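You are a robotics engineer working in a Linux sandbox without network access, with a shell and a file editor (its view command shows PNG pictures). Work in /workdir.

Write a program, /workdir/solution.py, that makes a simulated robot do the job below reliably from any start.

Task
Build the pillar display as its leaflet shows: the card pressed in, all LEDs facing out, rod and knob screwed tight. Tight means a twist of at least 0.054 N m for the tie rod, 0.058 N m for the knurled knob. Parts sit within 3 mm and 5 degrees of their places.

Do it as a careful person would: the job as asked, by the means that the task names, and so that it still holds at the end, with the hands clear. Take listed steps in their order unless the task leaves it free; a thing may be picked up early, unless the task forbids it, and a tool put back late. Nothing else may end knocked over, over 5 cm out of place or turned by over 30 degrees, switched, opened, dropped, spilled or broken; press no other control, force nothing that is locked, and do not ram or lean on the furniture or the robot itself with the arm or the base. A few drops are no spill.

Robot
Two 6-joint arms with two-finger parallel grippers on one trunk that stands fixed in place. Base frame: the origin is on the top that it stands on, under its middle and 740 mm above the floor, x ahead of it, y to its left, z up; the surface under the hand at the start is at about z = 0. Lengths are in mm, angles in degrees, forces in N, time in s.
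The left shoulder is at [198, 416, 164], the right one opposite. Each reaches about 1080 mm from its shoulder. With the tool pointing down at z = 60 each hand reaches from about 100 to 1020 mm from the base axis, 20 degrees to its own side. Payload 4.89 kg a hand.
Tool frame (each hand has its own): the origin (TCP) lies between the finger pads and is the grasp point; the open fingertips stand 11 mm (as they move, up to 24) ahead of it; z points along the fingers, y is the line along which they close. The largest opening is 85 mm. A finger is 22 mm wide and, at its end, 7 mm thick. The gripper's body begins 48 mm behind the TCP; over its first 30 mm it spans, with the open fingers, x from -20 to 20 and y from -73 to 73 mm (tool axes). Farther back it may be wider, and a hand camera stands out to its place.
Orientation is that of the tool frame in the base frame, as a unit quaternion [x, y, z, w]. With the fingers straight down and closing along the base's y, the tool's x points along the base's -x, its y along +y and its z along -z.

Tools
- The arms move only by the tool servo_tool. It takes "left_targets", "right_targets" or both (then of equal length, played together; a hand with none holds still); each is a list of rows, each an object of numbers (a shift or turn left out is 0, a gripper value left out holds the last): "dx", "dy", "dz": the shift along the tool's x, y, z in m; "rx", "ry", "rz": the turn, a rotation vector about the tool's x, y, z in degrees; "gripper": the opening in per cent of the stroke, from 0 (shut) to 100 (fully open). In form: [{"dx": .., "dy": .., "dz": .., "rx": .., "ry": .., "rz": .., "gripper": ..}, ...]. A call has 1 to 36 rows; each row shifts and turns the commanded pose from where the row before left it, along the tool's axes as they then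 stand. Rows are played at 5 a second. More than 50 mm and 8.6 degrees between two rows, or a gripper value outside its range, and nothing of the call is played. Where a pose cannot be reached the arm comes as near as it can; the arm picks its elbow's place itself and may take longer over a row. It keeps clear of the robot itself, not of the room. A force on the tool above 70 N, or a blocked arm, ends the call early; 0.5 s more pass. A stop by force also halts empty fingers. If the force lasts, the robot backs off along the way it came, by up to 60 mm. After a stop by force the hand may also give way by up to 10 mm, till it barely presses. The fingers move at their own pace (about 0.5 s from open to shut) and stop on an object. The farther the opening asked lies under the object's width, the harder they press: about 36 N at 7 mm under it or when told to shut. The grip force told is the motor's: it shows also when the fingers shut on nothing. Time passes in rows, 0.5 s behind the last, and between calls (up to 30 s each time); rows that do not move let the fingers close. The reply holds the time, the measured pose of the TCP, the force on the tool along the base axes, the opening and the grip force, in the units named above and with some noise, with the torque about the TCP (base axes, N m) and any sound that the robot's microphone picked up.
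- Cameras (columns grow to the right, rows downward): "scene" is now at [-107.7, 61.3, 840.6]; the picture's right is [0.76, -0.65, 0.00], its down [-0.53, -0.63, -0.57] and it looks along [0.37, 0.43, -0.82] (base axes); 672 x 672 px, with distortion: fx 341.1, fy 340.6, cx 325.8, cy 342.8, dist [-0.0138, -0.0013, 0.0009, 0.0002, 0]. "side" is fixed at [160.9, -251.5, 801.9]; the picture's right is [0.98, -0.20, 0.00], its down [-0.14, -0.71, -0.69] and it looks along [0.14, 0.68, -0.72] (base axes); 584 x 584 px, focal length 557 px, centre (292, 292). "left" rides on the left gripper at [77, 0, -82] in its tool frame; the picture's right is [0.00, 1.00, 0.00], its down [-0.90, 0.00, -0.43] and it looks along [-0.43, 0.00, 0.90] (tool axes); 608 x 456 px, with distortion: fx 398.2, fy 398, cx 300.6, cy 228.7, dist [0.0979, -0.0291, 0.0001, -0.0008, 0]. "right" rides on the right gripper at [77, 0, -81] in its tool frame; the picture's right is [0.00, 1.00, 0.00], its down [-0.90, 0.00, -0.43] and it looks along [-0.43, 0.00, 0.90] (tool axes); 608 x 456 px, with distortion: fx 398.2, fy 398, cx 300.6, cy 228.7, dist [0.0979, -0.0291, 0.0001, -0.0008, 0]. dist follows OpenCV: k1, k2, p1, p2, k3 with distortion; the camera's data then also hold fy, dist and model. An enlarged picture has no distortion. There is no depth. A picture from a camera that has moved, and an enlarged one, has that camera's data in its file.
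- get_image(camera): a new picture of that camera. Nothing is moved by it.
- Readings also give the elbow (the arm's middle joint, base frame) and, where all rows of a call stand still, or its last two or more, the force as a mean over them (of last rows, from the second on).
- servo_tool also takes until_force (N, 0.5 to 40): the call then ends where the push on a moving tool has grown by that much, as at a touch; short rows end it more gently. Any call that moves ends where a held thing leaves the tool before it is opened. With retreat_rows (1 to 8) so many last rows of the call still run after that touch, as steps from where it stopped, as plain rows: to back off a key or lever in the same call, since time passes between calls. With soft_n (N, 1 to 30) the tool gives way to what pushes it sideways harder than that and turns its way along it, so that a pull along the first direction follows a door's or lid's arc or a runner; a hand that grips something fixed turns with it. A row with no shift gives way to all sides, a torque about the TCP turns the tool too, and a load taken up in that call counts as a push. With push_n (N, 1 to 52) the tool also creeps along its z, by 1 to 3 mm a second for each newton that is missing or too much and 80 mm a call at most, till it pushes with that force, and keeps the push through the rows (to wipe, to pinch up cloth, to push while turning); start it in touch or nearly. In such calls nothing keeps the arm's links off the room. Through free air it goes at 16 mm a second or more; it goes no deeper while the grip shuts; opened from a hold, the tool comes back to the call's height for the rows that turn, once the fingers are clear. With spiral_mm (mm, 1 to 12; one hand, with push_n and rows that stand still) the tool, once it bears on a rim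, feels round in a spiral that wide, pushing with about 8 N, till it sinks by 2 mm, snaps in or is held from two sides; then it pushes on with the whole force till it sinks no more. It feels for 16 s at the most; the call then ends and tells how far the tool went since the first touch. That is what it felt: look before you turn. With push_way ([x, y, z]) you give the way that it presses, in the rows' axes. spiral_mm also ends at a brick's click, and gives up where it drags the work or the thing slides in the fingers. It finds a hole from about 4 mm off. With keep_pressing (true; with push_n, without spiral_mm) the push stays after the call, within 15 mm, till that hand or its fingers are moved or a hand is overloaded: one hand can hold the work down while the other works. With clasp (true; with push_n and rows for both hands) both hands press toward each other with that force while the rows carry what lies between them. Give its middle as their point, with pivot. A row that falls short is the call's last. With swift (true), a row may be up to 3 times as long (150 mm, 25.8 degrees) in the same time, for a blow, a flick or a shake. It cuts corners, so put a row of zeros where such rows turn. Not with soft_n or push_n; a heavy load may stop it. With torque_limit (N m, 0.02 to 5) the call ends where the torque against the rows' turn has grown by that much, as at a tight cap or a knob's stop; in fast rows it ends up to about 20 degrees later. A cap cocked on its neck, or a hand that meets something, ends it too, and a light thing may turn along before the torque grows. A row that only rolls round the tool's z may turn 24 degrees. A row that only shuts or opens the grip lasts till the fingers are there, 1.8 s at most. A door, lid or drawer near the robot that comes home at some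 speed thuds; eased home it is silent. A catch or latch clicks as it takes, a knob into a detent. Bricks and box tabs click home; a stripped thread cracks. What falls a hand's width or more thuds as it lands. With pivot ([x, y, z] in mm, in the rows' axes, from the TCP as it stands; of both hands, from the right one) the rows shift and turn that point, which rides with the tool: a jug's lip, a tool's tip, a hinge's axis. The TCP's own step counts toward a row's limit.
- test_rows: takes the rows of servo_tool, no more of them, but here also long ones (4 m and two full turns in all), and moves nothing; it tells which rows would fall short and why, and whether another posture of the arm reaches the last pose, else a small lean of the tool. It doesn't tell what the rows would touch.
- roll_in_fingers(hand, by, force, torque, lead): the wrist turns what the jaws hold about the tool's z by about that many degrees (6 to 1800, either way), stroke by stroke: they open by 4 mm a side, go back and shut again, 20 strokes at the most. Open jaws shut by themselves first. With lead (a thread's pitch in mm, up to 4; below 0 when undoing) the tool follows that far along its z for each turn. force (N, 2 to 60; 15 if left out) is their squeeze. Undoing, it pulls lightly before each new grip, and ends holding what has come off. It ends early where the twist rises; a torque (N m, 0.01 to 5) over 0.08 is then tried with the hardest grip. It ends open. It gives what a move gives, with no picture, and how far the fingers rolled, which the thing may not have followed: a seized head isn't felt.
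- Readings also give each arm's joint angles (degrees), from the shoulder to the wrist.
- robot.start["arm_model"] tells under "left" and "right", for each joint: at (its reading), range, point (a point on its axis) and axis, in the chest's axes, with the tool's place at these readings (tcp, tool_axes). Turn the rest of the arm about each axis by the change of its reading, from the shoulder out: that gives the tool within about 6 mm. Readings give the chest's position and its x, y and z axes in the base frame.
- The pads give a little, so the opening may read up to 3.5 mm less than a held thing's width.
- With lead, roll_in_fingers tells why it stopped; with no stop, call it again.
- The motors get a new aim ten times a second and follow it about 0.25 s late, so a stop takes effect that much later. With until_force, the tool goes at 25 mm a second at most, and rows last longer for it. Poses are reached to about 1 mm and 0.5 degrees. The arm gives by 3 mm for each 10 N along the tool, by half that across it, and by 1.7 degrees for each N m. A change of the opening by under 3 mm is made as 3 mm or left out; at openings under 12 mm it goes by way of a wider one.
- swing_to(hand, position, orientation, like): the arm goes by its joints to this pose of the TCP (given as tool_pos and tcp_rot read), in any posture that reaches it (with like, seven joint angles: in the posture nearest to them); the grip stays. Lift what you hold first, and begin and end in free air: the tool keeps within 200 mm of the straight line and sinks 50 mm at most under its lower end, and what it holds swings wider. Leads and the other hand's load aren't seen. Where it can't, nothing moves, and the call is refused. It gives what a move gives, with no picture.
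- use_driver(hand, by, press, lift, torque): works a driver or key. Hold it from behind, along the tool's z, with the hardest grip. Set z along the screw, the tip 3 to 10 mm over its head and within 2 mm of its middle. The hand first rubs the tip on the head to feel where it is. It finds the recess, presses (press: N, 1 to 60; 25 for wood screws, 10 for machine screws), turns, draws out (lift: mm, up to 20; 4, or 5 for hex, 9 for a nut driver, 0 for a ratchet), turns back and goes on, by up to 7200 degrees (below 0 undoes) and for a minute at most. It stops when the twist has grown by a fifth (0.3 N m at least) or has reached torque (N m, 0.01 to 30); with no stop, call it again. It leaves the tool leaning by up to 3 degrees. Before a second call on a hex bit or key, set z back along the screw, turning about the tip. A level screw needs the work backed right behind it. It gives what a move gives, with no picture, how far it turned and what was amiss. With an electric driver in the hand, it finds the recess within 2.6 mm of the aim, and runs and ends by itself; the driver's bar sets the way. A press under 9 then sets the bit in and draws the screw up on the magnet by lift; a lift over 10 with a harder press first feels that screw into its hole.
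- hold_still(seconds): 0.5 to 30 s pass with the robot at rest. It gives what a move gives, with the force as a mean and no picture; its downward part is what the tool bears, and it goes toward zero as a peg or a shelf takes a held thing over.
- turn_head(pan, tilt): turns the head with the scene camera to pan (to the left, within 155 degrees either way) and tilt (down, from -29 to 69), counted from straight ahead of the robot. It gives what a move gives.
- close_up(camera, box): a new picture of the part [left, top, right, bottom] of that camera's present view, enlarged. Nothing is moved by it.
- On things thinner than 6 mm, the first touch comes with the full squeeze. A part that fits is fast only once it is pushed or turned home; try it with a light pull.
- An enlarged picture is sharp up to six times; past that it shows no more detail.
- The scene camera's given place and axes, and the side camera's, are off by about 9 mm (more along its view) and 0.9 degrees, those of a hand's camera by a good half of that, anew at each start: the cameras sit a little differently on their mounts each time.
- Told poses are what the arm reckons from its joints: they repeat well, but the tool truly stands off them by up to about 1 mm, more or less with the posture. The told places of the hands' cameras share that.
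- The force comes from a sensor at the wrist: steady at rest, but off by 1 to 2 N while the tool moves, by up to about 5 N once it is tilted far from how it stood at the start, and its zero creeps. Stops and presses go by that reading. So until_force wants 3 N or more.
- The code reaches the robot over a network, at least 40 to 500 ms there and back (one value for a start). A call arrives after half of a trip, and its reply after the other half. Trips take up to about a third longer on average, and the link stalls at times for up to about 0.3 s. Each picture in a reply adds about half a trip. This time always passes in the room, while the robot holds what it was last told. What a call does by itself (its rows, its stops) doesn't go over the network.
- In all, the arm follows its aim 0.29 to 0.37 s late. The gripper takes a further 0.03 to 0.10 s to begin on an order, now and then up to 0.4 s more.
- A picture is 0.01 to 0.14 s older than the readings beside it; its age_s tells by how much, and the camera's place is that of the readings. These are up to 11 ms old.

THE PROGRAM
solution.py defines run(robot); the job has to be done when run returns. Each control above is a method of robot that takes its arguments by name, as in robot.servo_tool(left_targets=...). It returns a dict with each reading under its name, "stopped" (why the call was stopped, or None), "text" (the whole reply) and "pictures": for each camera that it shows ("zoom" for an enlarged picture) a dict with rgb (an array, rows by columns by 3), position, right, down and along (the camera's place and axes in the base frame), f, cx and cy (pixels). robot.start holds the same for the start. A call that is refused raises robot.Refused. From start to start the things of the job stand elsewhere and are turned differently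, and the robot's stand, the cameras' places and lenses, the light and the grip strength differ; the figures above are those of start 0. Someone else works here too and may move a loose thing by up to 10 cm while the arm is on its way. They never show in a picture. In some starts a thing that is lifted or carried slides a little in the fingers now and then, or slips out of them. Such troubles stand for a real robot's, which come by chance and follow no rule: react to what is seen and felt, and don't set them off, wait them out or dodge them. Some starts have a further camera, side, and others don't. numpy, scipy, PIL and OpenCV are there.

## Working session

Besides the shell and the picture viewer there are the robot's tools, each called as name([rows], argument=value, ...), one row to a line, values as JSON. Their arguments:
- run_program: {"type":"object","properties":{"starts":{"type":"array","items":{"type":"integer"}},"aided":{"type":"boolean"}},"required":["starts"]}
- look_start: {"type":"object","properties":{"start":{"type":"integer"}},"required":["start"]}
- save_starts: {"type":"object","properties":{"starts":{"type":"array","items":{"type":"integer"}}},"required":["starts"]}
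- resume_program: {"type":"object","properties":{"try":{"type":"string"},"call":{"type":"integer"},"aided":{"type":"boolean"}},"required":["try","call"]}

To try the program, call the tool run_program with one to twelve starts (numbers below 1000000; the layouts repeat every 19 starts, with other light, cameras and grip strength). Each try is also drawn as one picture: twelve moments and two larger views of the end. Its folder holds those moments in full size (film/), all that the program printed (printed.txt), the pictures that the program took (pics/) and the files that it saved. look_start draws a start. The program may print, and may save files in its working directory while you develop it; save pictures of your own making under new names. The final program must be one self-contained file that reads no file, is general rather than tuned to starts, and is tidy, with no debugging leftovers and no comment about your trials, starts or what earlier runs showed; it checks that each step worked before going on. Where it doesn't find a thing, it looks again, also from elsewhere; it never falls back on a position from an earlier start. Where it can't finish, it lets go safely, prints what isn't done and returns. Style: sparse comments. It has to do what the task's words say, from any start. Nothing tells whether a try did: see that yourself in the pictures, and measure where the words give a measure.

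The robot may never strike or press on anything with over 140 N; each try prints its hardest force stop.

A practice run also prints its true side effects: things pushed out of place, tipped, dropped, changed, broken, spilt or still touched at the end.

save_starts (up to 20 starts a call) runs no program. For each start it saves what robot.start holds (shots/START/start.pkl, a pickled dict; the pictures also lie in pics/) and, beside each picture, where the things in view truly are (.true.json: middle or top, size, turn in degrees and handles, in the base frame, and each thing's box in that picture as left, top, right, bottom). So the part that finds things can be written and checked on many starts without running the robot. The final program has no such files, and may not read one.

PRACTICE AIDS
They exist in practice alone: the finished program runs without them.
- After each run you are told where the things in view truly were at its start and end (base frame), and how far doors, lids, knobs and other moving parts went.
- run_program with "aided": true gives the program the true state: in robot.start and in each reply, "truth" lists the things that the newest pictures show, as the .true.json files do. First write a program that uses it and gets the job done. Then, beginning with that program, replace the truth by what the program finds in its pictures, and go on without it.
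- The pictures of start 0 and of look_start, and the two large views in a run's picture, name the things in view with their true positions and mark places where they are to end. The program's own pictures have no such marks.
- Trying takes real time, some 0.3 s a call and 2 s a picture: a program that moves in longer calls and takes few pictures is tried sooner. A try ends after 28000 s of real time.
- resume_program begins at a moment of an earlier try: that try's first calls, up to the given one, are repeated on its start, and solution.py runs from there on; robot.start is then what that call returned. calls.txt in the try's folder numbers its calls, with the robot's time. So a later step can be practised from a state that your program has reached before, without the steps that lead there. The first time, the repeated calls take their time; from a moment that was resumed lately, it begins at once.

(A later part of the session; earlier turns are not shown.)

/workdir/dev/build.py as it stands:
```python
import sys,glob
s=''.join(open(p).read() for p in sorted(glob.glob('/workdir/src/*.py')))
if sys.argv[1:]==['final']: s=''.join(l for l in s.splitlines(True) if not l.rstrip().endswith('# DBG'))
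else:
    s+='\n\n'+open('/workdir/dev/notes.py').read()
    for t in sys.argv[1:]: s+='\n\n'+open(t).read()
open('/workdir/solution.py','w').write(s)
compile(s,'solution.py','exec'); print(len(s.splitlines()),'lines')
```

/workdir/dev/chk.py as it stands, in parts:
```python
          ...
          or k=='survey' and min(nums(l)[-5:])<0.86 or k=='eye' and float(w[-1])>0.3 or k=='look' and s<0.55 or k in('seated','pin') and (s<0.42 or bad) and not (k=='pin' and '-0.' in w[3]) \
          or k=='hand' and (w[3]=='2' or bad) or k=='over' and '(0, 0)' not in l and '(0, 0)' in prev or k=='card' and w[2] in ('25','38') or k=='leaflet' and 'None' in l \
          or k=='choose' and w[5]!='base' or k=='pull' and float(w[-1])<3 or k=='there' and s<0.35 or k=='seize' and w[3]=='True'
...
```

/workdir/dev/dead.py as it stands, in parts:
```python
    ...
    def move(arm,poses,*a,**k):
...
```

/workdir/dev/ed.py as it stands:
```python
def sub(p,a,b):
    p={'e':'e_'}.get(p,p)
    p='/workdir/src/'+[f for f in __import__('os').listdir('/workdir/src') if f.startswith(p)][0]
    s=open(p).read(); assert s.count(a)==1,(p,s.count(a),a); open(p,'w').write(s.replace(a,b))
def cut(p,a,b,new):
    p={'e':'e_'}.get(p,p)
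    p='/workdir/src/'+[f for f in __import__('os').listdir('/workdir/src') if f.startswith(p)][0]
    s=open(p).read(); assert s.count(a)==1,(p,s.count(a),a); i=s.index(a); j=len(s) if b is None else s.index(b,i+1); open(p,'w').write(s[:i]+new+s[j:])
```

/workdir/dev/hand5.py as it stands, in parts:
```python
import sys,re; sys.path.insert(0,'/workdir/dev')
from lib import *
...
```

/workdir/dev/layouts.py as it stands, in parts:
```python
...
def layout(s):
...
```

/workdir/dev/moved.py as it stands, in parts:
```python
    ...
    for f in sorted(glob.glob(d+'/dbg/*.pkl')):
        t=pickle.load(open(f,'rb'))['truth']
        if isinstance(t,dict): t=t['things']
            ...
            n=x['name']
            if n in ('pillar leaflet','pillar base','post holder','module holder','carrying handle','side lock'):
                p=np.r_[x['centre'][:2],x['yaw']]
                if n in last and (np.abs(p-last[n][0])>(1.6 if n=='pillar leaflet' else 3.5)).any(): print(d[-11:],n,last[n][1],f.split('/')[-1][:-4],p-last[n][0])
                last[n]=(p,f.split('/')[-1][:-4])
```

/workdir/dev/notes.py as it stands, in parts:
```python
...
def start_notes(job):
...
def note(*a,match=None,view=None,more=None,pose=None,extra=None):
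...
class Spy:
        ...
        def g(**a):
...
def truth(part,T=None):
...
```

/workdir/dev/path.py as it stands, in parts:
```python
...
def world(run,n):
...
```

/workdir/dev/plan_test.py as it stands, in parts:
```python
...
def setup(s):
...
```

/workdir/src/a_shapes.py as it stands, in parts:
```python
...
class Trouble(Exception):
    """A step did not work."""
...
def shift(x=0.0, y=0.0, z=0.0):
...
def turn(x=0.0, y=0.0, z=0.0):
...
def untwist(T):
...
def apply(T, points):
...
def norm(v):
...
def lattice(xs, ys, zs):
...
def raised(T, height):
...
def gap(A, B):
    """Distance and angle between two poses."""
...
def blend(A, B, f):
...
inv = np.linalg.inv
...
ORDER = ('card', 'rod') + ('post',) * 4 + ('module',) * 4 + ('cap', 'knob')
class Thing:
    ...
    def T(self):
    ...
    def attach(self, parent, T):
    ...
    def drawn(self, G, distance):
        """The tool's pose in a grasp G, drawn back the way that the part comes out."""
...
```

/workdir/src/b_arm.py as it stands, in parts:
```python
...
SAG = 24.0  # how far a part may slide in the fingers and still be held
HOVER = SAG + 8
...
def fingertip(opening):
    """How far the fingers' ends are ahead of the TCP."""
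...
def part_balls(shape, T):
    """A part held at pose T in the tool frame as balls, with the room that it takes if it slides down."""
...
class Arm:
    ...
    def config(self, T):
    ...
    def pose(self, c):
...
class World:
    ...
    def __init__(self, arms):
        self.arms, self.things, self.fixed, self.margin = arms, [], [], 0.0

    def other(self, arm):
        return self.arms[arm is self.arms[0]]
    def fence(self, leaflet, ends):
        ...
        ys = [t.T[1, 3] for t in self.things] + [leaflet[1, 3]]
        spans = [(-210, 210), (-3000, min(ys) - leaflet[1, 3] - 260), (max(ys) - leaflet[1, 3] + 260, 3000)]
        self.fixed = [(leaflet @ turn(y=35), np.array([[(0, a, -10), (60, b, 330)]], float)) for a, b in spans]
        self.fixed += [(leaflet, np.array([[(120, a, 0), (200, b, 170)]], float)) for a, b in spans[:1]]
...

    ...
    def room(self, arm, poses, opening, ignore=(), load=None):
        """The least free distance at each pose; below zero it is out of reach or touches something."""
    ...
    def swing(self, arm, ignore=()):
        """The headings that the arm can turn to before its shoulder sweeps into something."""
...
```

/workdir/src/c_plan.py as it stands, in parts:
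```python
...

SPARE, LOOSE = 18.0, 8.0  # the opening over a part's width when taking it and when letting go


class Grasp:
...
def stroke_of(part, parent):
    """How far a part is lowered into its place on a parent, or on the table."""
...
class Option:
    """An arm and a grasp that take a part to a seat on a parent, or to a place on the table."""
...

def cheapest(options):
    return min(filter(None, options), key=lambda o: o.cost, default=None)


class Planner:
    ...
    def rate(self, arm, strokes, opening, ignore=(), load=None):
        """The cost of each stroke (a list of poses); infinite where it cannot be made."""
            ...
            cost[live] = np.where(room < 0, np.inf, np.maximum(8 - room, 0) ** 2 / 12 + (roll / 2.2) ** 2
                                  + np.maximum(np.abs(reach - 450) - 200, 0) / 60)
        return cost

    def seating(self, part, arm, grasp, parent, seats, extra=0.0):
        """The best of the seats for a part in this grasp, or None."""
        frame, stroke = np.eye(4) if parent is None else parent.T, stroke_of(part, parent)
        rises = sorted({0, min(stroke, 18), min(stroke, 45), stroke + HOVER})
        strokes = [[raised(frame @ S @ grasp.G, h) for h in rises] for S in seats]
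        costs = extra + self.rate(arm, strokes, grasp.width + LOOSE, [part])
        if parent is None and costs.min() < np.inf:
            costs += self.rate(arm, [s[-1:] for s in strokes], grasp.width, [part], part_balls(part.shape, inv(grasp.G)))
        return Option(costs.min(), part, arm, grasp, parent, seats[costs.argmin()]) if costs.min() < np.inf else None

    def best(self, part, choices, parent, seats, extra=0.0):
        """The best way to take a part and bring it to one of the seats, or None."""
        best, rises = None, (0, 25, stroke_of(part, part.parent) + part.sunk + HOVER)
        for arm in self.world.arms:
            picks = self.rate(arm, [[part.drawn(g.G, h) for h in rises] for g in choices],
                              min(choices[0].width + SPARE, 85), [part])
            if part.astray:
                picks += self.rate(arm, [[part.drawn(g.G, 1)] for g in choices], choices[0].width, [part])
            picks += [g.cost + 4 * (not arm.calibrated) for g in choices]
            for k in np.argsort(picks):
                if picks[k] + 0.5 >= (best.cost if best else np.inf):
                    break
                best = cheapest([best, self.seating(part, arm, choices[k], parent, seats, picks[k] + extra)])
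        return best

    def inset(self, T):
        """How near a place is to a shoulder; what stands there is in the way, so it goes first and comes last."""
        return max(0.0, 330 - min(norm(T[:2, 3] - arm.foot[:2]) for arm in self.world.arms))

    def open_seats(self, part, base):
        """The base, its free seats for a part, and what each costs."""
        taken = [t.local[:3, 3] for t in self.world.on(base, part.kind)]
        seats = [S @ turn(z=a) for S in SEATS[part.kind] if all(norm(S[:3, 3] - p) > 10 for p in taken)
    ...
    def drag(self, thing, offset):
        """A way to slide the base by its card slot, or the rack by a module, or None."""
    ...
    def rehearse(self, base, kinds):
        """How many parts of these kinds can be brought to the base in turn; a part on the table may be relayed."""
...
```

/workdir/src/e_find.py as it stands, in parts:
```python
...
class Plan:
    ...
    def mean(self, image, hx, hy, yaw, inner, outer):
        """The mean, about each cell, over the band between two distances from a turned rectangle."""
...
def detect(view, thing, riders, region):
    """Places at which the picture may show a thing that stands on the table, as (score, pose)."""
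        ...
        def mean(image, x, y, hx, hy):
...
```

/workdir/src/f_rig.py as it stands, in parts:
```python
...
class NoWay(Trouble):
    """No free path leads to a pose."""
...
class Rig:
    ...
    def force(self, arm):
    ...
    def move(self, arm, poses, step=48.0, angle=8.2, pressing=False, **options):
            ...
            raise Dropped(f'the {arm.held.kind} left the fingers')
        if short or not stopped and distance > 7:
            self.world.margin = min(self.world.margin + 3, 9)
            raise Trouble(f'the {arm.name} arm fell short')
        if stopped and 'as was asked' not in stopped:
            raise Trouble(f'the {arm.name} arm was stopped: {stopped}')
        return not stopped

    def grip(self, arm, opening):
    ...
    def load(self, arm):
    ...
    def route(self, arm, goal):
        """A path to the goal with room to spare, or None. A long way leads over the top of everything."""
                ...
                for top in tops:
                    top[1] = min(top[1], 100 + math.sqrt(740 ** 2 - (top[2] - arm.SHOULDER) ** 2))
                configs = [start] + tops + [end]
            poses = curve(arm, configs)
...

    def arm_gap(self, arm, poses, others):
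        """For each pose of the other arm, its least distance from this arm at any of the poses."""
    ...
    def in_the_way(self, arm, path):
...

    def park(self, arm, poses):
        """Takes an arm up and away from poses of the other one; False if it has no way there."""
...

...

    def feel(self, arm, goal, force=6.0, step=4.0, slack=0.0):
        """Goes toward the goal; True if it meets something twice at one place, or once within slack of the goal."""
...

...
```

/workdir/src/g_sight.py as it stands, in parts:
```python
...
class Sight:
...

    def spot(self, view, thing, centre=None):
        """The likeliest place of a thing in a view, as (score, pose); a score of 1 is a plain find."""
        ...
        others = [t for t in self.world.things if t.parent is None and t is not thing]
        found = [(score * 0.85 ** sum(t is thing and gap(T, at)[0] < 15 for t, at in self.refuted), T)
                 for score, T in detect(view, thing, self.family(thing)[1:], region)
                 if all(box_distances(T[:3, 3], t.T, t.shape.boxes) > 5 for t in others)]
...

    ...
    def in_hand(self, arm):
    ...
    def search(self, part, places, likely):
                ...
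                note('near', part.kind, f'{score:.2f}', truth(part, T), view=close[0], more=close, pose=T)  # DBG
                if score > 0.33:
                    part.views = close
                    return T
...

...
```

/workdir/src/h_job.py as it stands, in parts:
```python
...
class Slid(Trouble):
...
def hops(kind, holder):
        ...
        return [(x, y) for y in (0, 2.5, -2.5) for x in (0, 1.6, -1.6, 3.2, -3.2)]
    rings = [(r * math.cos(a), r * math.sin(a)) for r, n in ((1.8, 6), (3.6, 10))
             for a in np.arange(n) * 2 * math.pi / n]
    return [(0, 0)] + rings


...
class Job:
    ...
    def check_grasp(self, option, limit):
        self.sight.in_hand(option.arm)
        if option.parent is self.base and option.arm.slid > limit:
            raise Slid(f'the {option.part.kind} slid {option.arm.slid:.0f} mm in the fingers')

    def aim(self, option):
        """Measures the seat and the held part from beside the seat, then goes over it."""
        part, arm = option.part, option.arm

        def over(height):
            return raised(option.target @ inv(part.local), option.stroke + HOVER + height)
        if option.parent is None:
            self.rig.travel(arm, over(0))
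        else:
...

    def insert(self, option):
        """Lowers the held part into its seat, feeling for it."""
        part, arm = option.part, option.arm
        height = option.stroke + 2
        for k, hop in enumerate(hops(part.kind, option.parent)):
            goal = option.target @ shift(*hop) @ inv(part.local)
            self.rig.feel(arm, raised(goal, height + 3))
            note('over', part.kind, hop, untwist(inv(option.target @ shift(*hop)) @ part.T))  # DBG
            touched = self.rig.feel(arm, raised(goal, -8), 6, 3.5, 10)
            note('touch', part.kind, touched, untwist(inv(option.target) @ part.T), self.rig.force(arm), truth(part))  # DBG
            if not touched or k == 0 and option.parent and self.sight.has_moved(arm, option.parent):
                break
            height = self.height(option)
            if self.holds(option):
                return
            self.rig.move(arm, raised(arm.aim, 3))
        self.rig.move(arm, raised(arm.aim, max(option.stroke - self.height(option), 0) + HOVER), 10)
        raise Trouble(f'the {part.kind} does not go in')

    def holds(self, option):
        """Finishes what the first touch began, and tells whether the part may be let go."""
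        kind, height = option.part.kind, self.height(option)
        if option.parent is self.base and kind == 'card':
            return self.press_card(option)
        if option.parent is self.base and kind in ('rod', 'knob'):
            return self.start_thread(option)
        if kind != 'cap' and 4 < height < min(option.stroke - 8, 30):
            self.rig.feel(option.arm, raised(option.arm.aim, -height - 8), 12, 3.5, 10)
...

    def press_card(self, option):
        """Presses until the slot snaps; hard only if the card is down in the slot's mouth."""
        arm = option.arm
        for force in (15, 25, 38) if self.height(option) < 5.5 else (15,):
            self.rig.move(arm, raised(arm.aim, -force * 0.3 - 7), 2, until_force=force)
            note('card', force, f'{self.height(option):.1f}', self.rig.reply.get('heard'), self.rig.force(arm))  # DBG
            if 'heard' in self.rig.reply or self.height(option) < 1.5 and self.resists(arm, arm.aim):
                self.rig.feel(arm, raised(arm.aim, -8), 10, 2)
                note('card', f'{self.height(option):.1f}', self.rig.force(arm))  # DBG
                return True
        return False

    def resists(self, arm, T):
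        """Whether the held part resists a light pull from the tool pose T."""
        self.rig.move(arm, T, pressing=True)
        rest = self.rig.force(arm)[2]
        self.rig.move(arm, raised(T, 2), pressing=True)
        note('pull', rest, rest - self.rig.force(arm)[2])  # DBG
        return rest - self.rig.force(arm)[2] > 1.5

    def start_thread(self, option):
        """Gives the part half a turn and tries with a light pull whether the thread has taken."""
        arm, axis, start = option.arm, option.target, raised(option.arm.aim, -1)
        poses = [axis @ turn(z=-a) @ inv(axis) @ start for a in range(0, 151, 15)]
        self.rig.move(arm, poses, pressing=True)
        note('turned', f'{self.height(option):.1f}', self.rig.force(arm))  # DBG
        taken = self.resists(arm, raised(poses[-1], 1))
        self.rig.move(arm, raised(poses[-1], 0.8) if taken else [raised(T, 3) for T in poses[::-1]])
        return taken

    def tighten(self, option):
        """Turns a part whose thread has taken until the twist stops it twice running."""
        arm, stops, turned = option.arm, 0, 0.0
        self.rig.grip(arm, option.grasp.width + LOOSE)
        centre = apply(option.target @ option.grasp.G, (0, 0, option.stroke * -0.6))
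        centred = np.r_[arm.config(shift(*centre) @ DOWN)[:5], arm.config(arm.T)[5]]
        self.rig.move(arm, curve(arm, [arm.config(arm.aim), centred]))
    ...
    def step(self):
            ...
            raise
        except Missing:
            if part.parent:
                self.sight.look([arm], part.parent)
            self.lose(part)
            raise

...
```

```bash
cd /workdir && cat > /tmp/e5.py <<'EOF'
import sys; sys.path.insert(0,'/workdir/dev')
from ed import *
cut('f','    def park(self, arm, poses):','    def feel(self','''    def retreats(self, arm, poses):
        """Paths that take an arm up and away from poses of the other one, the best first."""
        heading, (low, high) = arm.config(arm.T)[0], self.world.swing(arm)
        stances = [(r, z, 0) for r in (300, 420, 540, 660) for z in (640, 760)] + [(260, 860, -1), (420, 860, -1)]
        spots = np.array([(h, *stance, 0, 0) for stance in stances
                          for h in np.clip(np.r_[heading, np.radians(np.arange(-120, 121, 10))], low, high)])
        spots = np.unique(spots, axis=0)
        parked = arm.pose(spots)
        apart = np.array([self.arm_gap(arm, [T], poses).min() for T in parked])
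        cost = np.maximum(150 - apart, 0) + 25 * np.abs(spots[:, 0] - heading) + np.abs(spots[:, 1] - 420) / 20
        cost[(self.world.room(arm, parked, arm.opening, load=self.load(arm)) < 5)
             | (apart < min(30, self.arm_gap(arm, [arm.T], poses).min() + 5))] = np.inf
        return filter(None, (self.route(arm, parked[k]) for k in np.argsort(cost)[:16] if cost[k] < np.inf))

    def park(self, arm, poses, in_turn=False):
        """Takes an arm away from poses of the other one; in turn, the other may first have to make way."""
        best = None
        for path in self.retreats(arm, poses):
            if not self.in_the_way(arm, path):
                return self.move(arm, path)
            best = best or path
        if best and in_turn and self.park(self.world.other(arm), [arm.T] + best[::-2]):
            return self.park(arm, poses[1:])

    def travel(self, arm, goal, parking=True):
        """Goes to the goal by a free path; the arms make way for each other."""
        for attempt in range(3):
            path = self.route(arm, goal)
            if path and not self.in_the_way(arm, path):
                steps = list(zip([arm.aim] + path, path))[-2:] if goal[2, 3] < 300 else []
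                return self.move(arm, path[:len(path) - len(steps)]
                                 + [blend(a, b, f) for a, b in steps for f in (0.34, 0.67, 1)])
            if not (path and parking and attempt < 2 and self.park(self.world.other(arm), [arm.T] + path[::-2], True)):
                break
        raise NoWay(f'the {arm.name} arm has no free path')

''')
sub('f',"""                    top[1] = min(top[1], 100 + math.sqrt(740 ** 2 - (top[2] - arm.SHOULDER) ** 2))
""","""                    rise = min(top[2] + arm.WRIST * math.sin(top[3]) - arm.SHOULDER, 720)
                    top[1] = min(top[1], arm.WRIST * math.cos(top[3]) + math.sqrt(740 ** 2 - rise ** 2))
""")
EOF
python3 /tmp/e5.py; cd dev; python3 dead.py
```

```text
right [175. 255.   3.] [-116.   15.] [-180.  180.]
[-20. 540. 640.  -0.   0.  -0.] [ 55. 623. 468.   1.   8.  95.] [ 69. 676. 438.   0.  -0.  44.]
gaps [53.] [14.] [10.]
  move left 10 [-30. 420. 860. -57.   0.  -0.]
  move right 12 [ 69. 676. 438.   0.  -0.  44.]
ok
0.5645124912261963
```

```bash
cd /workdir && python3 dev/moved.py 038_start64; python3 dev/moved.py 038_start71; grep -h leaflet runs/038_start64/log.txt runs/038_start71/log.txt; python3 - <<'EOF'
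import sys,json,glob; sys.path.insert(0,'/workdir/dev')
from layouts import *
for s in (64,71): print(layout(s%19))
t=json.load(open(glob.glob('/workdir/shots/7/*scene*.true.json')[0] if glob.glob('/workdir/shots/7/*scene*.true.json') else glob.glob('/workdir/shots/7/pics/*scene*.true.json')[0]))
for x in (t['things'] if isinstance(t,dict) else t):
    if 'leaflet' in x['name']: print(x)
EOF
grep -n -A8 "#114$" runs/038_start64/log.txt | cut -c1-150
```

```text
038_start64 pillar base 107_there_base 108_look_base [ 6. 21. 92.]
038_start64 pillar base 108_look_base 109_far_knob [-1. -5.  4.]
038_start64 pillar leaflet 114_far_knob 115_far_knob [ 4.  2. -1.]
038_start71 pillar base 127_there_base 128_hand_knob [ 35. -14.  33.]
038_start71 pillar leaflet 129_hand_knob 130_seated_knob [ 2. -3.  0.]
96 leaflet [627. -68. -90.]
140 leaflet [622. -75. -90.]
149 leaflet [481.  21. -96.]
187 leaflet [476.  20. -96.]
{'base': (418.0, -95.0, 78.0), 'cap': (261.0, -435.0, 17.0), 'knob': (181.0, -73.0, 85.0), 'rack': (np.float64(299.5), np.float64(-254.0), -82.0), 'holder': (np.float64(334.15285212899084), np.float64(174.5668675274101), -76.0), 'leaflet': (620.0, -73.0, -90.0)}
{'base': (218.0, 65.0, -93.0), 'cap': (174.0, -307.0, 175.0), 'knob': (364.0, -294.0, 134.0), 'rack': (np.float64(205.0), np.float64(-110.0), -64.0), 'holder': (np.float64(240.43615399445628), np.float64(272.95482321840603), -77.0), 'leaflet': (475.0, 24.0, -97.0)}
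{'name': 'pillar leaflet', 'centre': [620.0, -73.0, 133.0], 'size': [420.0, 193.0, 265.0], 'yaw': -90.0, 'tilt': 0, 'foot_top_z': [0.0, 265.0], 'box': [233, 149, 392, 271]}
195:1210 far knob [527. 111.] 0.34 0.28 0.27 #114
196-1240 trouble the right arm fell short
197-1268 far knob [412. -89.] 0.62 0.00 0.00 #115
198-1297 near knob 0.60 TRUE [-0.4  0.4 -0.1] tilt 0 #116
199-1297 found knob None True 0 [423.4  -78.19 179.66   2.88   0.17   6.76] TRUE [-0.5 -0.3 -0.1] tilt 0
200-1297 choose knob right 1.6 base [  0.   0. 174.] 28 0
201-1316 pin2 knob 0.50 [ 0.15 -0.03 -0.11 -0.84 -2.11 -0.  ] TRUE [-0.5 -0.3 -0.1] tilt 0 n=154 s=0.62 [-0.44  0.21  0.58  0.    0.    0.  ] #117
202-1323 seize knob False 28.1 [-0.25  0.35  0.34 -0.1  -0.04  0.06] [ 0.24 -0.12  0.83]
203-1329 turned 6.5 [ 0.51 -0.99  3.91]
```

```bash
cd /workdir && awk '$1>1190 && $1<1262' runs/038_start64/trace.txt | sed 's/{"[a-z]* joints allow[^]]*]/{/' | cut -c1-330; grep -n "" runs/038_start64/errs.txt | grep right | tail -22 | cut -c1-220
```

```text
1193.2 r 31 {} [539.  109.8 321.3] 35.9 [0.3, -0.5, -0.3]   {}
1196.2 l 5 {} [600.2 286.8 517.7] 85.3 [0.3, 0.1, -0.5]   {}
1198.3 l 3 {} [600.1 286.8 517.7] 85.3 [0.1, 0.0, -0.7]   {}
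1202.3 r 15 {} [415.1 161.1 295.1] 35.9 [1.0, 0.0, 0.1]   {}
1207.0 r 16 {} [443.4  49.4 302.4] 35.9 [0.9, 0.2, -0.1]   {}
1210.2 r 8 {} [465.2 146.4 313. ] 35.9 [0.3, -0.7, -0.2]   {}
1236.8 r 36 {} [578.1  -2.1 305.4] 35.9 [-0.8, 0.1, 0.4]   {}
1240.2 r 12 {} [584.7 -10.1 177. ] 34.3 [-10.9, -1.0, 20.3]   {}
1248.5 r 36 {} [514.5 -79.1 288.6] 35.9 [-0.1, -0.6, -0.1]   {}
1250.9 r 7 {} [505.5 -88.8 306.2] 35.9 [-0.5, -0.1, -0.2]   {}
1259.7 r 36 {} [365.2  -7.2 306.5] 35.9 [0.7, -0.7, -0.5]   {}
1260.8 r 1 {} [365.2  -7.2 306.5] 35.9 [0.5, -0.5, -0.6]   {}
192:('right', 31, [34.799, 247.203, 116.427, -0.09, -31.298, 177.194], [0.187, -0.756, 0.15, -0.122, 0.09, 0.106], [0.677, 679.676, 560.997, -0.107, -0.088, 2.471])
195:('right', 15, [-123.933, 50.977, -26.17, -15.249, -20.735, 32.272], [0.164, -0.206, 0.076, 0.055, 0.077, -0.267], [0.99, 627.271, 503.026, -0.252, -0.48, 2.808])
196:('right', 16, [28.839, -112.215, 7.941, 47.087, 6.03, -85.307], [-0.424, 0.371, -0.588, -0.039, 0.308, -0.014], [0.748, 528.927, 528.07, -0.307, -0.21, 1.354])
197:('right', 8, [21.289, 97.355, 9.863, -25.447, 2.792, 26.735], [0.214, -0.095, 0.325, 0.051, -0.145, 0.049], [0.898, 680.297, 533.905, -0.069, -0.415, 1.735])
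198:('right', 48, [119.926, -156.335, -144.135, 16.802, 22.844, 91.165], [-0.277, -0.232, 8.363, -0.549, -2.216, -0.522], [0.337, 650.373, 404.769, 0.086, 0.334, -2.446])
199:('right', 43, [-78.604, -78.762, 137.655, -26.181, 3.939, -56.189], [-0.872, -0.17, -0.092, -0.122, 0.024, -0.106], [0.373, 567.285, 545.83, 0.131, 0.049, 2.769])
200:('right', 37, [-140.945, 81.576, 0.028, 0.03, 0.034, 120.032], [0.034, -0.095, 0.208, 0.154, -0.166, -0.001], [0.736, 509.559, 546.173, 0.026, -0.136, -1.785])
201:('right', 14, [35.48, -184.496, -3.367, 26.341, 3.992, 61.775], [-0.956, -0.171, -0.688, -0.164, -0.155, -0.263], [0.034, 377.2, 527.816, 0.132, 0.348, 0.009])
202:('right', 8, [83.744, 103.05, 9.893, -19.811, 15.897, 2.855], [-0.213, 0.13, -0.275, 0.064, -0.099, -0.248], [0.347, 603.312, 533.647, 0.394, 0.141, -0.322])
203:('right', 18, [-19.967, 51.065, 28.887, 28.228, 11.081, 115.006], [-0.282, -0.874, -0.079, -0.008, 0.136, 0.062], [0.569, 629.624, 566.453, 0.357, -0.123, 1.53])
204:('right', 19, [-25.707, 15.153, 0.024, -24.047, -41.625, -114.283], [0.109, 0.336, 0.121, 0.026, 0.059, 0.117], [0.648, 618.099, 566.796, 0.327, -0.187, -0.701])
205:('right', 8, [-0.033, -112.093, -0.036, 39.992, -0.005, -0.04], [0.109, 0.228, 0.121, -0.017, -0.458, 0.14], [0.164, 438.297, 567.08, 0.081, 0.363, -0.121])
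206:('right', 9, [-14.51, 52.89, -92.264, -16.595, -8.735, 5.042], [-1.013, -0.03, 0.149, 0.102, -0.05, 0.008], [0.452, 469.841, 491.072, -0.018, 0.049, -0.335])
207:('right', 5, [-1.917, 1.805, -23.56, -0.617, -2.176, -0.109], [-0.692, -0.326, 0.064, 0.01, 0.039, -0.051], [0.471, 464.62, 467.485, -0.046, 0.021, -0.355])
208:('right', 7, [0.828, 0.86, -19.176, -0.003, -0.012, 0.015], [-0.213, -0.388, 0.121, 0.01, 0.039, -0.051], [0.471, 465.954, 448.385, -0.046, 0.021, -0.356])
209:('right', 23, [1.436, 2.12, -1.0, -0.0, 0.0, -150.0], [0.015, 0.009, 0.984, 0.142, 0.196, -0.187], [0.503, 491.981, 448.305, 0.033, -0.037, -3.008])
210:('right', 3, [0.0, 0.0, 1.0, 0.0, 0.0, 0.0], [0.015, 0.009, -0.016, 0.145, 0.201, 0.031], [0.503, 491.962, 448.305, 0.033, -0.037, -3.004])
211:('right', 3, [0.0, 0.0, 2.0, 0.0, 0.0, 0.0], [-0.085, 0.009, -2.016, 0.145, 0.201, 0.031], [0.503, 491.888, 448.305, 0.033, -0.037, -3.005])
212:('right', 3, [0.0, 0.0, -2.2, 0.0, 0.0, 0.0], [0.015, 0.009, 0.084, 0.072, 0.056, 0.035], [0.504, 491.728, 448.196, 0.032, -0.039, -3.006])
213:('right', 3, [-0.438, -1.255, -1.219, 2.87, -0.504, -1.243], [-0.351, -0.039, 0.178, -0.07, 0.218, 0.182], [0.483, 480.935, 447.398, 0.004, 0.001, -3.002])
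214:('right', 5, [0.0, 0.0, 42.5, 0.0, 0.0, 0.0], [0.2, 0.2, 0.1, 0.0, 0.0, 0.0], [0.485, 481.154, 484.098, 0.002, -0.004, -1.368])
215:('right', 4, [0.0, 0.0, 17.9, 0.0, 0.0, 0.0], [0.04, -0.16, 0.37, 0.0, 0.0, -0.0], [0.485, 480.864, 502.298, 0.002, -0.004, -1.367])
```

```bash
cd /workdir && cat > /tmp/e6.py <<'EOF'
import sys; sys.path.insert(0,'/workdir/dev')
from ed import *
# world
sub('b',"""        self.arms, self.things, self.fixed, self.margin = arms, [], [], 0.0
""","""        self.arms, self.things, self.fixed, self.margin = arms, [], [], 0.0
        self.shunned = {arm: [] for arm in arms}  # poses that an arm has failed to get to
""")
sub('b',"""        spans = [(-210, 210), (-3000,""","""        spans = [(-228, 228), (-3000,""")
sub('b',"""np.array([[(0, a, -10), (60, b, 330)]], float)) for a, b in spans]""","""np.array([[(-14, a, -10), (60, b, 345)]], float)) for a, b in spans]""")
# planner
sub('c',"""SPARE, LOOSE = 18.0, 8.0  # the opening over a part's width when taking it and when letting go
""","""SPARE, LOOSE = 18.0, 8.0  # the opening over a part's width when taking it and when letting go
FIRST_TURN = range(0, 151, 15)  # the steps of the turn that starts a thread
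""")
sub('c',"""def cheapest(options):""","""def rises(top):
    return sorted({0, 15, 30, 45, 60, top})


def cheapest(options):""")
sub('c',"""                                  + np.maximum(np.abs(reach - 450) - 200, 0) / 60)
        return cost
""","""                                  + np.maximum(np.abs(reach - 450) - 200, 0) / 60)
        for S in self.world.shunned[arm]:
            cost += 8 * (norm((T - S)[..., :3, :] * (200, 200, 200, 1)).max(-1) < 25).any(1)
        return cost
""")
cut('c',"    def seating(self","    def inset(self",'''    def seating(self, part, arm, grasp, parent, seats, extra=0.0):
        """The best of the seats for a part in this grasp, or None."""
        frame, stroke = np.eye(4) if parent is None else parent.T, stroke_of(part, parent)
        G = inv(part.local) if part.parent is arm else grasp.G
        strokes = [[raised(frame @ S @ G, h) for h in rises(stroke + HOVER)] for S in seats]
        if part.shape.rounds and parent and parent.kind == 'base':
            strokes = [poses + [frame @ S @ turn(z=-a) @ G for a in FIRST_TURN] for poses, S in zip(strokes, seats)]
        costs = extra + self.rate(arm, strokes, grasp.width + LOOSE, [part])
        if parent is None and costs.min() < np.inf:
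            costs += self.rate(arm, [s[2:3] for s in strokes], grasp.width, [part], part_balls(part.shape, inv(G)))
        if costs.min() < np.inf:
            return Option(costs.min(), part, arm, grasp, parent, seats[costs.argmin()])

    def best(self, part, choices, parent, seats, extra=0.0):
        """The best way to take a part and bring it to one of the seats, or None."""
        best, top = None, stroke_of(part, part.parent) + part.sunk + HOVER
        for arm in self.world.arms:
            opening = min(choices[0].width + SPARE, 85)
            picks = self.rate(arm, [[part.drawn(g.G, h) for h in rises(top)] for g in choices], opening, [part])
            if part.astray:
                picks += self.rate(arm, [[part.drawn(g.G, 1)] for g in choices], choices[0].width, [part])
            if part.parent is None:
                higher = [[part.drawn(g.G, h) for h in (85, 110, 140)] for g in choices]
                picks += 8 * np.isinf(self.rate(arm, higher, opening, [part]))
            picks += [g.cost + 4 * (not arm.calibrated) for g in choices]
            for k in np.argsort(picks):
                if picks[k] + 0.5 >= (best.cost if best else np.inf):
                    break
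                best = cheapest([best, self.seating(part, arm, choices[k], parent, seats, picks[k] + extra)])
        return best

''')
# rig
sub('f',"""        if short or not stopped and distance > 7:
            self.world.margin = min(self.world.margin + 3, 9)
            raise Trouble(f'the {arm.name} arm fell short')
        if stopped and 'as was asked' not in stopped:
            raise Trouble(f'the {arm.name} arm was stopped: {stopped}')
        return not stopped
""","""        if short or not stopped and distance > 7 + 0.3 * norm(self.force(arm)):
            self.world.margin = min(self.world.margin + 3 * short, 6)
            stopped = 'it fell short'
        if stopped and 'as was asked' not in stopped:
            self.world.shunned[arm].append(poses[-1])
            raise Trouble(f'the {arm.name} arm did not get there: {stopped}')
        return not stopped
""")
sub('f',"""                return self.move(arm, path[:len(path) - len(steps)]
                                 + [blend(a, b, f) for a, b in steps for f in (0.34, 0.67, 1)])
            if not (path and parking and attempt < 2 and self.park(self.world.other(arm), [arm.T] + path[::-2], True)):
                break
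        raise""","""                back = ([arm.aim] + path)[:-6:-1]
                self.move(arm, path[:len(path) - len(steps)]
                          + [blend(a, b, f) for a, b in steps for f in (0.34, 0.67, 1)])
                if norm(self.force(arm)) < 12:
                    return
                self.move(arm, back, 25)
                break
            if not (path and parking and attempt < 2 and self.park(self.world.other(arm), [arm.T] + path[::-2], True)):
                break
        self.world.shunned[arm].append(goal)
        raise""")
# job
sub('h',"""    rings = [(r * math.cos(a), r * math.sin(a)) for r, n in ((1.8, 6), (3.6, 10))
             for a in np.arange(n) * 2 * math.pi / n]
    return [(0, 0)] + rings
""","""    rings = [(r * math.cos(a), r * math.sin(a)) for r, n in ((1.8, 6), (3.6, 10))
             for a in np.arange(n) * 2 * math.pi / n]
    return [(0, 0)] + sorted(rings, key=lambda hop: math.hypot(hop[0], 1.2 * hop[1]))
""")
sub('h',"""        self.sight.in_hand(option.arm)
        if option.parent is self.base and option.arm.slid > limit:
            raise Slid(f'the {option.part.kind} slid {option.arm.slid:.0f} mm in the fingers')
""","""        part, arm = option.part, option.arm
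        self.sight.in_hand(arm)
        swing = gap(inv(part.local), option.grasp.G)[1] * (part.kind == 'cap')
        if option.parent is self.base and (arm.slid > limit or swing > 3.5):
            raise Slid(f'the {part.kind} has slid in the fingers')
""")
cut('h',"    def insert(self, option):","    def holds(self",'''    def insert(self, option):
        """Lowers the held part into its seat; if that fails, it is drawn straight out again unless it holds fast."""
        try:
            self.feel_in(option)
        except Trouble as trouble:
            out = raised(option.arm.aim, max(option.stroke - self.height(option), 0) + HOVER)
            if isinstance(trouble, Dropped) or not self.rig.feel(option.arm, out, 10):
                raise

    def feel_in(self, option):
        part, arm = option.part, option.arm
        height = option.stroke + 2
        for k, hop in enumerate(hops(part.kind, option.parent)):
            goal = option.target @ shift(*hop) @ inv(part.local)
            self.rig.feel(arm, raised(goal, height + 3))
            note('over', part.kind, np.round(hop, 1), untwist(inv(option.target @ shift(*hop)) @ part.T))  # DBG
            touched = self.rig.feel(arm, raised(goal, -8), 6, 3.5, 10)
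            note('touch', part.kind, touched, untwist(inv(option.target) @ part.T), self.rig.force(arm), truth(part))  # DBG
            if not touched or k == 0 and option.parent and self.sight.has_moved(arm, option.parent):
                break
            height = self.height(option)
            if self.holds(option):
                return
            self.rig.move(arm, raised(arm.aim, 3))
        raise Trouble(f'the {part.kind} does not go in')

''')
cut('h',"    def press_card(self","    def resists(self",'''    def press_card(self, option):
        """Presses until the slot snaps; hard only once the card is down in the slot's mouth."""
        arm = option.arm
        if not self.snaps(option, 15):
            entered = option.part.T
            if self.height(option) > 4.3:
                return False
            if not self.snaps(option, 24, by_ear=True):
                self.bear_on_shield(option, raised(entered, 0.7))
                if not (self.snaps(option, 32) or self.snaps(option, 40)):
                    return False
        self.rig.feel(arm, raised(arm.aim, -8), 10, 2)
        note('card', f'{self.height(option):.1f}', self.rig.force(arm))  # DBG
        return True

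    def snaps(self, option, force, by_ear=False):
        """Presses the card; whether it is heard to snap or, unless by ear alone, is down and resists a pull."""
        arm = option.arm
        self.rig.move(arm, raised(arm.aim, -force * 0.3 - 7), 2, until_force=force)
        note('card', force, f'{self.height(option):.1f}', self.rig.reply.get('heard'), self.rig.force(arm))  # DBG
        return 'heard' in self.rig.reply or not by_ear and self.height(option) < 1.5 and self.resists(arm, arm.aim)

    def bear_on_shield(self, option, card):
        """Takes the card anew by its top, with the fingertips on the ledge of its shield, where they cannot slide."""
        arm = option.arm
        tips = apply(arm.T, lattice((-11, 11), (0,), (fingertip(2),)))
        tip = tips[tips[:, 2] < tips[:, 2].min() + 1].mean(0)
        self.rig.grip(arm, option.grasp.width + LOOSE)
        with suppress(Trouble):
            self.rig.move(arm, shift(*apply(card, (0, 0, 52.7)) - tip) @ arm.T, 10)
        self.rig.grip(arm, 0)
        option.part.attach(arm, card)
        arm.gripped, arm.slid = arm.opening, SAG
        note('shield', arm.opening)  # DBG

''')
sub('h',"""        poses = [axis @ turn(z=-a) @ inv(axis) @ start for a in range(0, 151, 15)]
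""","""        spare = max(math.degrees(arm.config(start)[5]) + 169, 0)
        poses = [axis @ turn(z=-a) @ inv(axis) @ start for a in FIRST_TURN if a <= spare]
""")
EOF
python3 /tmp/e6.py; sed -i "s/'(0, 0)'/'[0 0]'/g" dev/chk.py; sed -i "s/'side lock')/'side lock','pillar cap','knurled knob')/; s/n=='pillar leaflet' else 3.5)).any()/n=='pillar leaflet' else 3.5))[:3-(n=='knurled knob')].any() and (x['centre'][2]<20 and last[n][2]<20 or n not in ('pillar cap','knurled knob'))/; s/last\[n\]=(p,f.split('\/')\[-1\]\[:-4\])/last[n]=(p,f.split('\/')[-1][:-4],x['centre'][2])/; s/\['truth'\]/.get('truth')/" dev/moved.py; timeout 300 python3 dev/moved.py 03 | grep -v "module holder" | head -40
```

```text
034_start47 knurled knob 109_hand_module 110_drop_module [-5. 11.  0.]
038_start64 pillar base 107_there_base 108_look_base [ 6. 21. 92.]
038_start64 pillar base 108_look_base 109_far_knob [-1. -5.  4.]
038_start64 pillar leaflet 114_far_knob 115_far_knob [ 4.  2. -1.]
038_start71 pillar base 127_there_base 128_hand_knob [ 35. -14.  33.]
038_start71 pillar leaflet 129_hand_knob 130_seated_knob [ 2. -3.  0.]
```

```bash
cd /workdir && (timeout 540 python3 dev/plan_test.py 0 1 2 3 4 5 6 7 8 9 > /tmp/p1.txt 2>&1 &) ; timeout 540 python3 dev/plan_test.py 10 11 12 13 14 15 16 17 18 > /tmp/p2.txt 2>&1; sleep 20; cat /tmp/p1.txt /tmp/p2.txt
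```

```text
0 9s 3s [0. 0.] [30.  5.] cL7/22 rL1/0 pL0/0 pL1/0 pL1/0 pL5/15 mL7/22 mL7/22 mL8/22 mL7/22 cL1/0 kL4/0
1 5s 3s [0. 0.] [0. 0.] cL7/22 rR4/0 pR1/0 pL1/0 pR0/0 pR0/0 mL5/22 mL6/22 mR6/22 mR6/22 cL3/14 kR3/0
2 4s 4s [0. 0.] [0. 0.] cR7/22 rR0/0 pR1/0 pR0/0 pR0/0 pR1/0 mR6/22 mR5/22 mR6/22 mR6/22 cR0/0 kR3/0
3 4s 4s [0. 0.] [0. 0.] cR10/22 rR2/0 pR3/15 pL4/0 pL1/0 pL2/0 mL6/22 mR6/22 mR7/22 mR5/22 cL0/0 kR3/0
4 4s 4s [0. 0.] [0. 0.] cR7/22 rR0/0 pR2/15 pR1/0 pR2/15 pR1/0 mR5/22 mR5/22 mR6/22 mR7/16 cR4/28 kR3/0
5 4s 3s [0. 0.] [0. 0.] cL7/22 rR4/0 pR0/0 pR1/0 pR0/0 pL1/15 mL5/22 mR5/22 mR6/22 mR7/22 cR4/28 kR3/0
6 3s 2s [15. -1.] [0. 0.] cL7/22 rL0/0 pL0/0 pL0/0 pL0/0 pL2/0 mL6/22 mL8/16 mL8/22 mL7/22 cL0/0 K---
7 4s 4s [0. 0.] [0. 0.] cL7/22 rR4/0 pR0/0 pR0/0 pL1/15 pR0/0 mL4/22 mL5/22 mR6/22 mR7/16 cR2/14 kR3/0
8 6s 2s [59. 12.] [0. 0.] cL8/22 rL0/0 pL0/0 pL0/0 pL0/0 pL1/0 mL6/22 mL7/22 mL8/22 mL7/22 cL0/0 K---
9 3s 3s [0. 0.] [0. 0.] cL7/22 rL0/0 pL0/0 pL0/0 pL0/0 pL0/0 mL5/22 mL6/22 mL6/22 mL6/22 cL0/0 kL3/0
10 4s 2s [15. -1.] [0. 0.] cL7/22 rL1/0 pL0/0 pL0/0 pL2/15 pL3/15 mL7/22 mL8/22 mL7/22 mL8/22 cL1/0 kL5/0
11 2s 1s [0. 0.] [0. 0.] C--- R--- pL8/28 pL11/42 pL8/42 P--- mL5/16 mL4/16 mL3/16 mL4/16 cL2/14 K---
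12 3s 2s [15. -1.] [0. 0.] cL7/22 rL0/0 pL0/0 pL0/0 pL0/0 pL0/0 mL5/22 mL6/22 mL6/22 mL6/22 cL0/0 K---
13 4s 4s [0. 0.] [0. 0.] cL7/22 rR5/0 pL0/0 pL0/0 pR3/0 pL2/15 mL6/22 mR6/22 mR6/22 mR5/22 cL1/14 kR3/0
14 4s 2s [0. 0.] [0. 0.] cL7/22 rL0/0 pL2/15 pL1/15 pL1/15 pL1/0 mL5/22 mL6/22 mL7/16 mL8/22 cL1/14 kL5/0
15 11s 3s [73. 18.] [23. 19.] cL12/16 rL0/0 pL0/0 pL2/0 pL5/15 pL4/0 mL7/22 mL7/22 mL7/22 mL8/22 cL0/0 kL4/0
16 4s 3s [0. 0.] [0. 0.] cR8/22 rR0/0 pR0/0 pR0/0 pR0/0 pR0/0 mR8/22 mR8/22 mR6/22 mR6/22 cR0/0 kR4/0
17 5s 4s [0. 0.] [0. 0.] cL7/22 rL1/0 pL0/0 pL0/0 pL5/0 pL5/15 mL7/22 mL8/22 mL7/22 mL8/16 cL2/0 kL4/0
18 3s 2s [0. 0.] [0. 0.] cL8/22 rL0/0 pL1/0 pL1/15 pL0/0 pL0/0 mL6/22 mL6/22 mL7/22 mL6/22 cL0/0 kL3/0
```

```bash
cd /workdir && cat > /tmp/t.py <<'EOF'
import sys; sys.path.insert(0,'/workdir/dev')
from plan_test import *
print(layout(11))
w,th=setup(11); p=Planner(w); base,rack=th['base'],th['rack']
print([np.degrees(w.swing(a)) for a in w.arms])
foot=w.arms[0].foot; bearing=math.degrees(math.atan2(*(base.T[:3,3]-foot)[1::-1]))
for d in (15,30,44):
  for a in (0,35,-35,65,-65):
    off=d*turn(z=bearing+a)[:2,0]; o=p.drag(base,off); k=base.local; base.local=shift(*off)@k; n=p.rehearse(base,ORDER); base.local=k; print(d,a,off,o and o.cost,n)
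EOF
python3 /tmp/t.py; grep -h " room " runs/*start11/log.txt runs/*start30/log.txt runs/*start49/log.txt runs/*start68/log.txt
```

```text
{'base': (299.0, 527.0, 90.0), 'cap': (97.0, 219.0, -119.0), 'knob': (405.0, 491.0, -46.0), 'rack': (np.float64(312.0), np.float64(370.5), -98.0), 'holder': (np.float64(320.06076120331903), np.float64(694.5376877942492), -93.0), 'leaflet': (575.0, 575.0, -90.0)}
[array([-180.,   50.]), array([-180.,  180.])]
15 0 [14.  6.] None 0
15 35 [ 8. 13.] None 0
15 -35 [15. -3.] None 0
15 65 [ 0. 15.] None 0
15 -65 [ 11. -10.] None 0
30 0 [27. 12.] None 0
30 35 [15. 26.] None 0
30 -35 [29. -6.] None 0
30 65 [ 0. 30.] None 0
30 -65 [ 23. -20.] None 0
44 0 [40. 18.] None 0
44 35 [23. 38.] None 0
44 -35 [43. -8.] None 0
44 65 [ 1. 44.] None 0
44 -65 [ 33. -29.] None 0
104 room [44.57 -6.19] [0. 0.]
134 room [0. 0.] [0. 0.]
215 room [0. 0.] [0. 0.]
215 room [0. 0.] [0. 0.]
215 room [0. 0.] [0. 0.]
215 room [0. 0.] [0. 0.]
215 room [0. 0.] [0. 0.]
215 room [0. 0.] [0. 0.]
107 room [44.56 -6.27] [0. 0.]
138 room [0. 0.] [0. 0.]
224 room [0. 0.] [0. 0.]
224 room [0. 0.] [0. 0.]
224 room [0. 0.] [0. 0.]
224 room [0. 0.] [0. 0.]
224 room [0. 0.] [0. 0.]
224 room [0. 0.] [0. 0.]
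95 room [44.56 -6.24] [0. 0.]
128 room [0. 0.] [0. 0.]grep: runs/*start11/log.txt: No such file or directory
grep: runs/*start30/log.txt: No such file or directory
```

```bash
cd /workdir && cat > /tmp/e7.py <<'EOF'
import sys; sys.path.insert(0,'/workdir/dev')
from ed import *
sub('b',"""        self.fixed = [(leaflet @ turn(y=35), np.array([[(-14, a, -10), (60, b, 345)]], float)) for a, b in spans]
""","""        self.fixed = [(leaflet @ turn(y=35), np.array([[(0, a, -10), (60, b, 40)], [(-14, a, 40), (60, b, 345)]]))
                      for a, b in spans]
""")
EOF
python3 /tmp/e7.py; timeout 500 python3 dev/plan_test.py 11 6 8 12 15
```

```text
11 3s 2s [45. -6.] [0. 0.] cL12/22 rL1/0 pL1/0 pL1/0 pL1/0 pL5/15 mL7/22 mL7/22 mL7/22 mL8/22 cL2/14 K---
6 3s 2s [15. -1.] [0. 0.] cL7/22 rL0/0 pL0/0 pL0/0 pL0/0 pL2/0 mL6/22 mL8/16 mL8/22 mL7/22 cL0/0 K---
8 6s 2s [59. 12.] [0. 0.] cL8/22 rL0/0 pL0/0 pL0/0 pL0/0 pL1/0 mL6/22 mL7/22 mL8/22 mL7/22 cL0/0 kL3/0
12 3s 2s [15. -1.] [0. 0.] cL7/22 rL0/0 pL0/0 pL0/0 pL0/0 pL0/0 mL5/22 mL6/22 mL6/22 mL6/22 cL0/0 K---
15 11s 3s [73. 18.] [23. 19.] cL12/16 rL0/0 pL0/0 pL2/0 pL5/15 pL4/0 mL7/22 mL7/22 mL7/22 mL8/22 cL0/0 kL4/0
```

```bash
cd /workdir && cat > /tmp/e8.py <<'EOF'
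import sys; sys.path.insert(0,'/workdir/dev')
from ed import *
sub('g',"""    def spot(self, view, thing, centre=None):""",'''    def trust(self, thing, T):
        """Less than 1 for a place at which the thing was looked for in vain."""
        return 0.85 ** sum(t is thing and gap(T, at)[0] < 15 for t, at in self.refuted)

    def spot(self, view, thing, centre=None):''')
sub('g',"""        found = [(score * 0.85 ** sum(t is thing and gap(T, at)[0] < 15 for t, at in self.refuted), T)
                 for score, T in detect(""","""        found = [(score * self.trust(thing, T), T) for score, T in detect(""")
sub('g',"""                if score > 0.33:
""","""                if score * self.trust(part, T) > 0.33:
""")
sub('h',"""        except Missing:
            if part.parent:
""","""        except Missing:
            self.sight.refuted.append((part, part.T))
            if part.parent:
""")
EOF
python3 /tmp/e8.py
cat > dev/card_only.py <<'EOF'
def run(robot):
    job=Job(robot); start_notes(job); job.todo=['card']; snaps=job.snaps
    def s2(o,force,by_ear=False):
        if force==15: snaps(o,8,True); return False
        if force==24: return False
        return snaps(o,force,by_ear)
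    job.snaps=s2
    try: job.build(); print('built')
    except Trouble as t: print('Stopped',t,job.todo)
    job.withdraw()
EOF
python3 dev/build.py dev/card_only.py
```

```text
2406 lines
```

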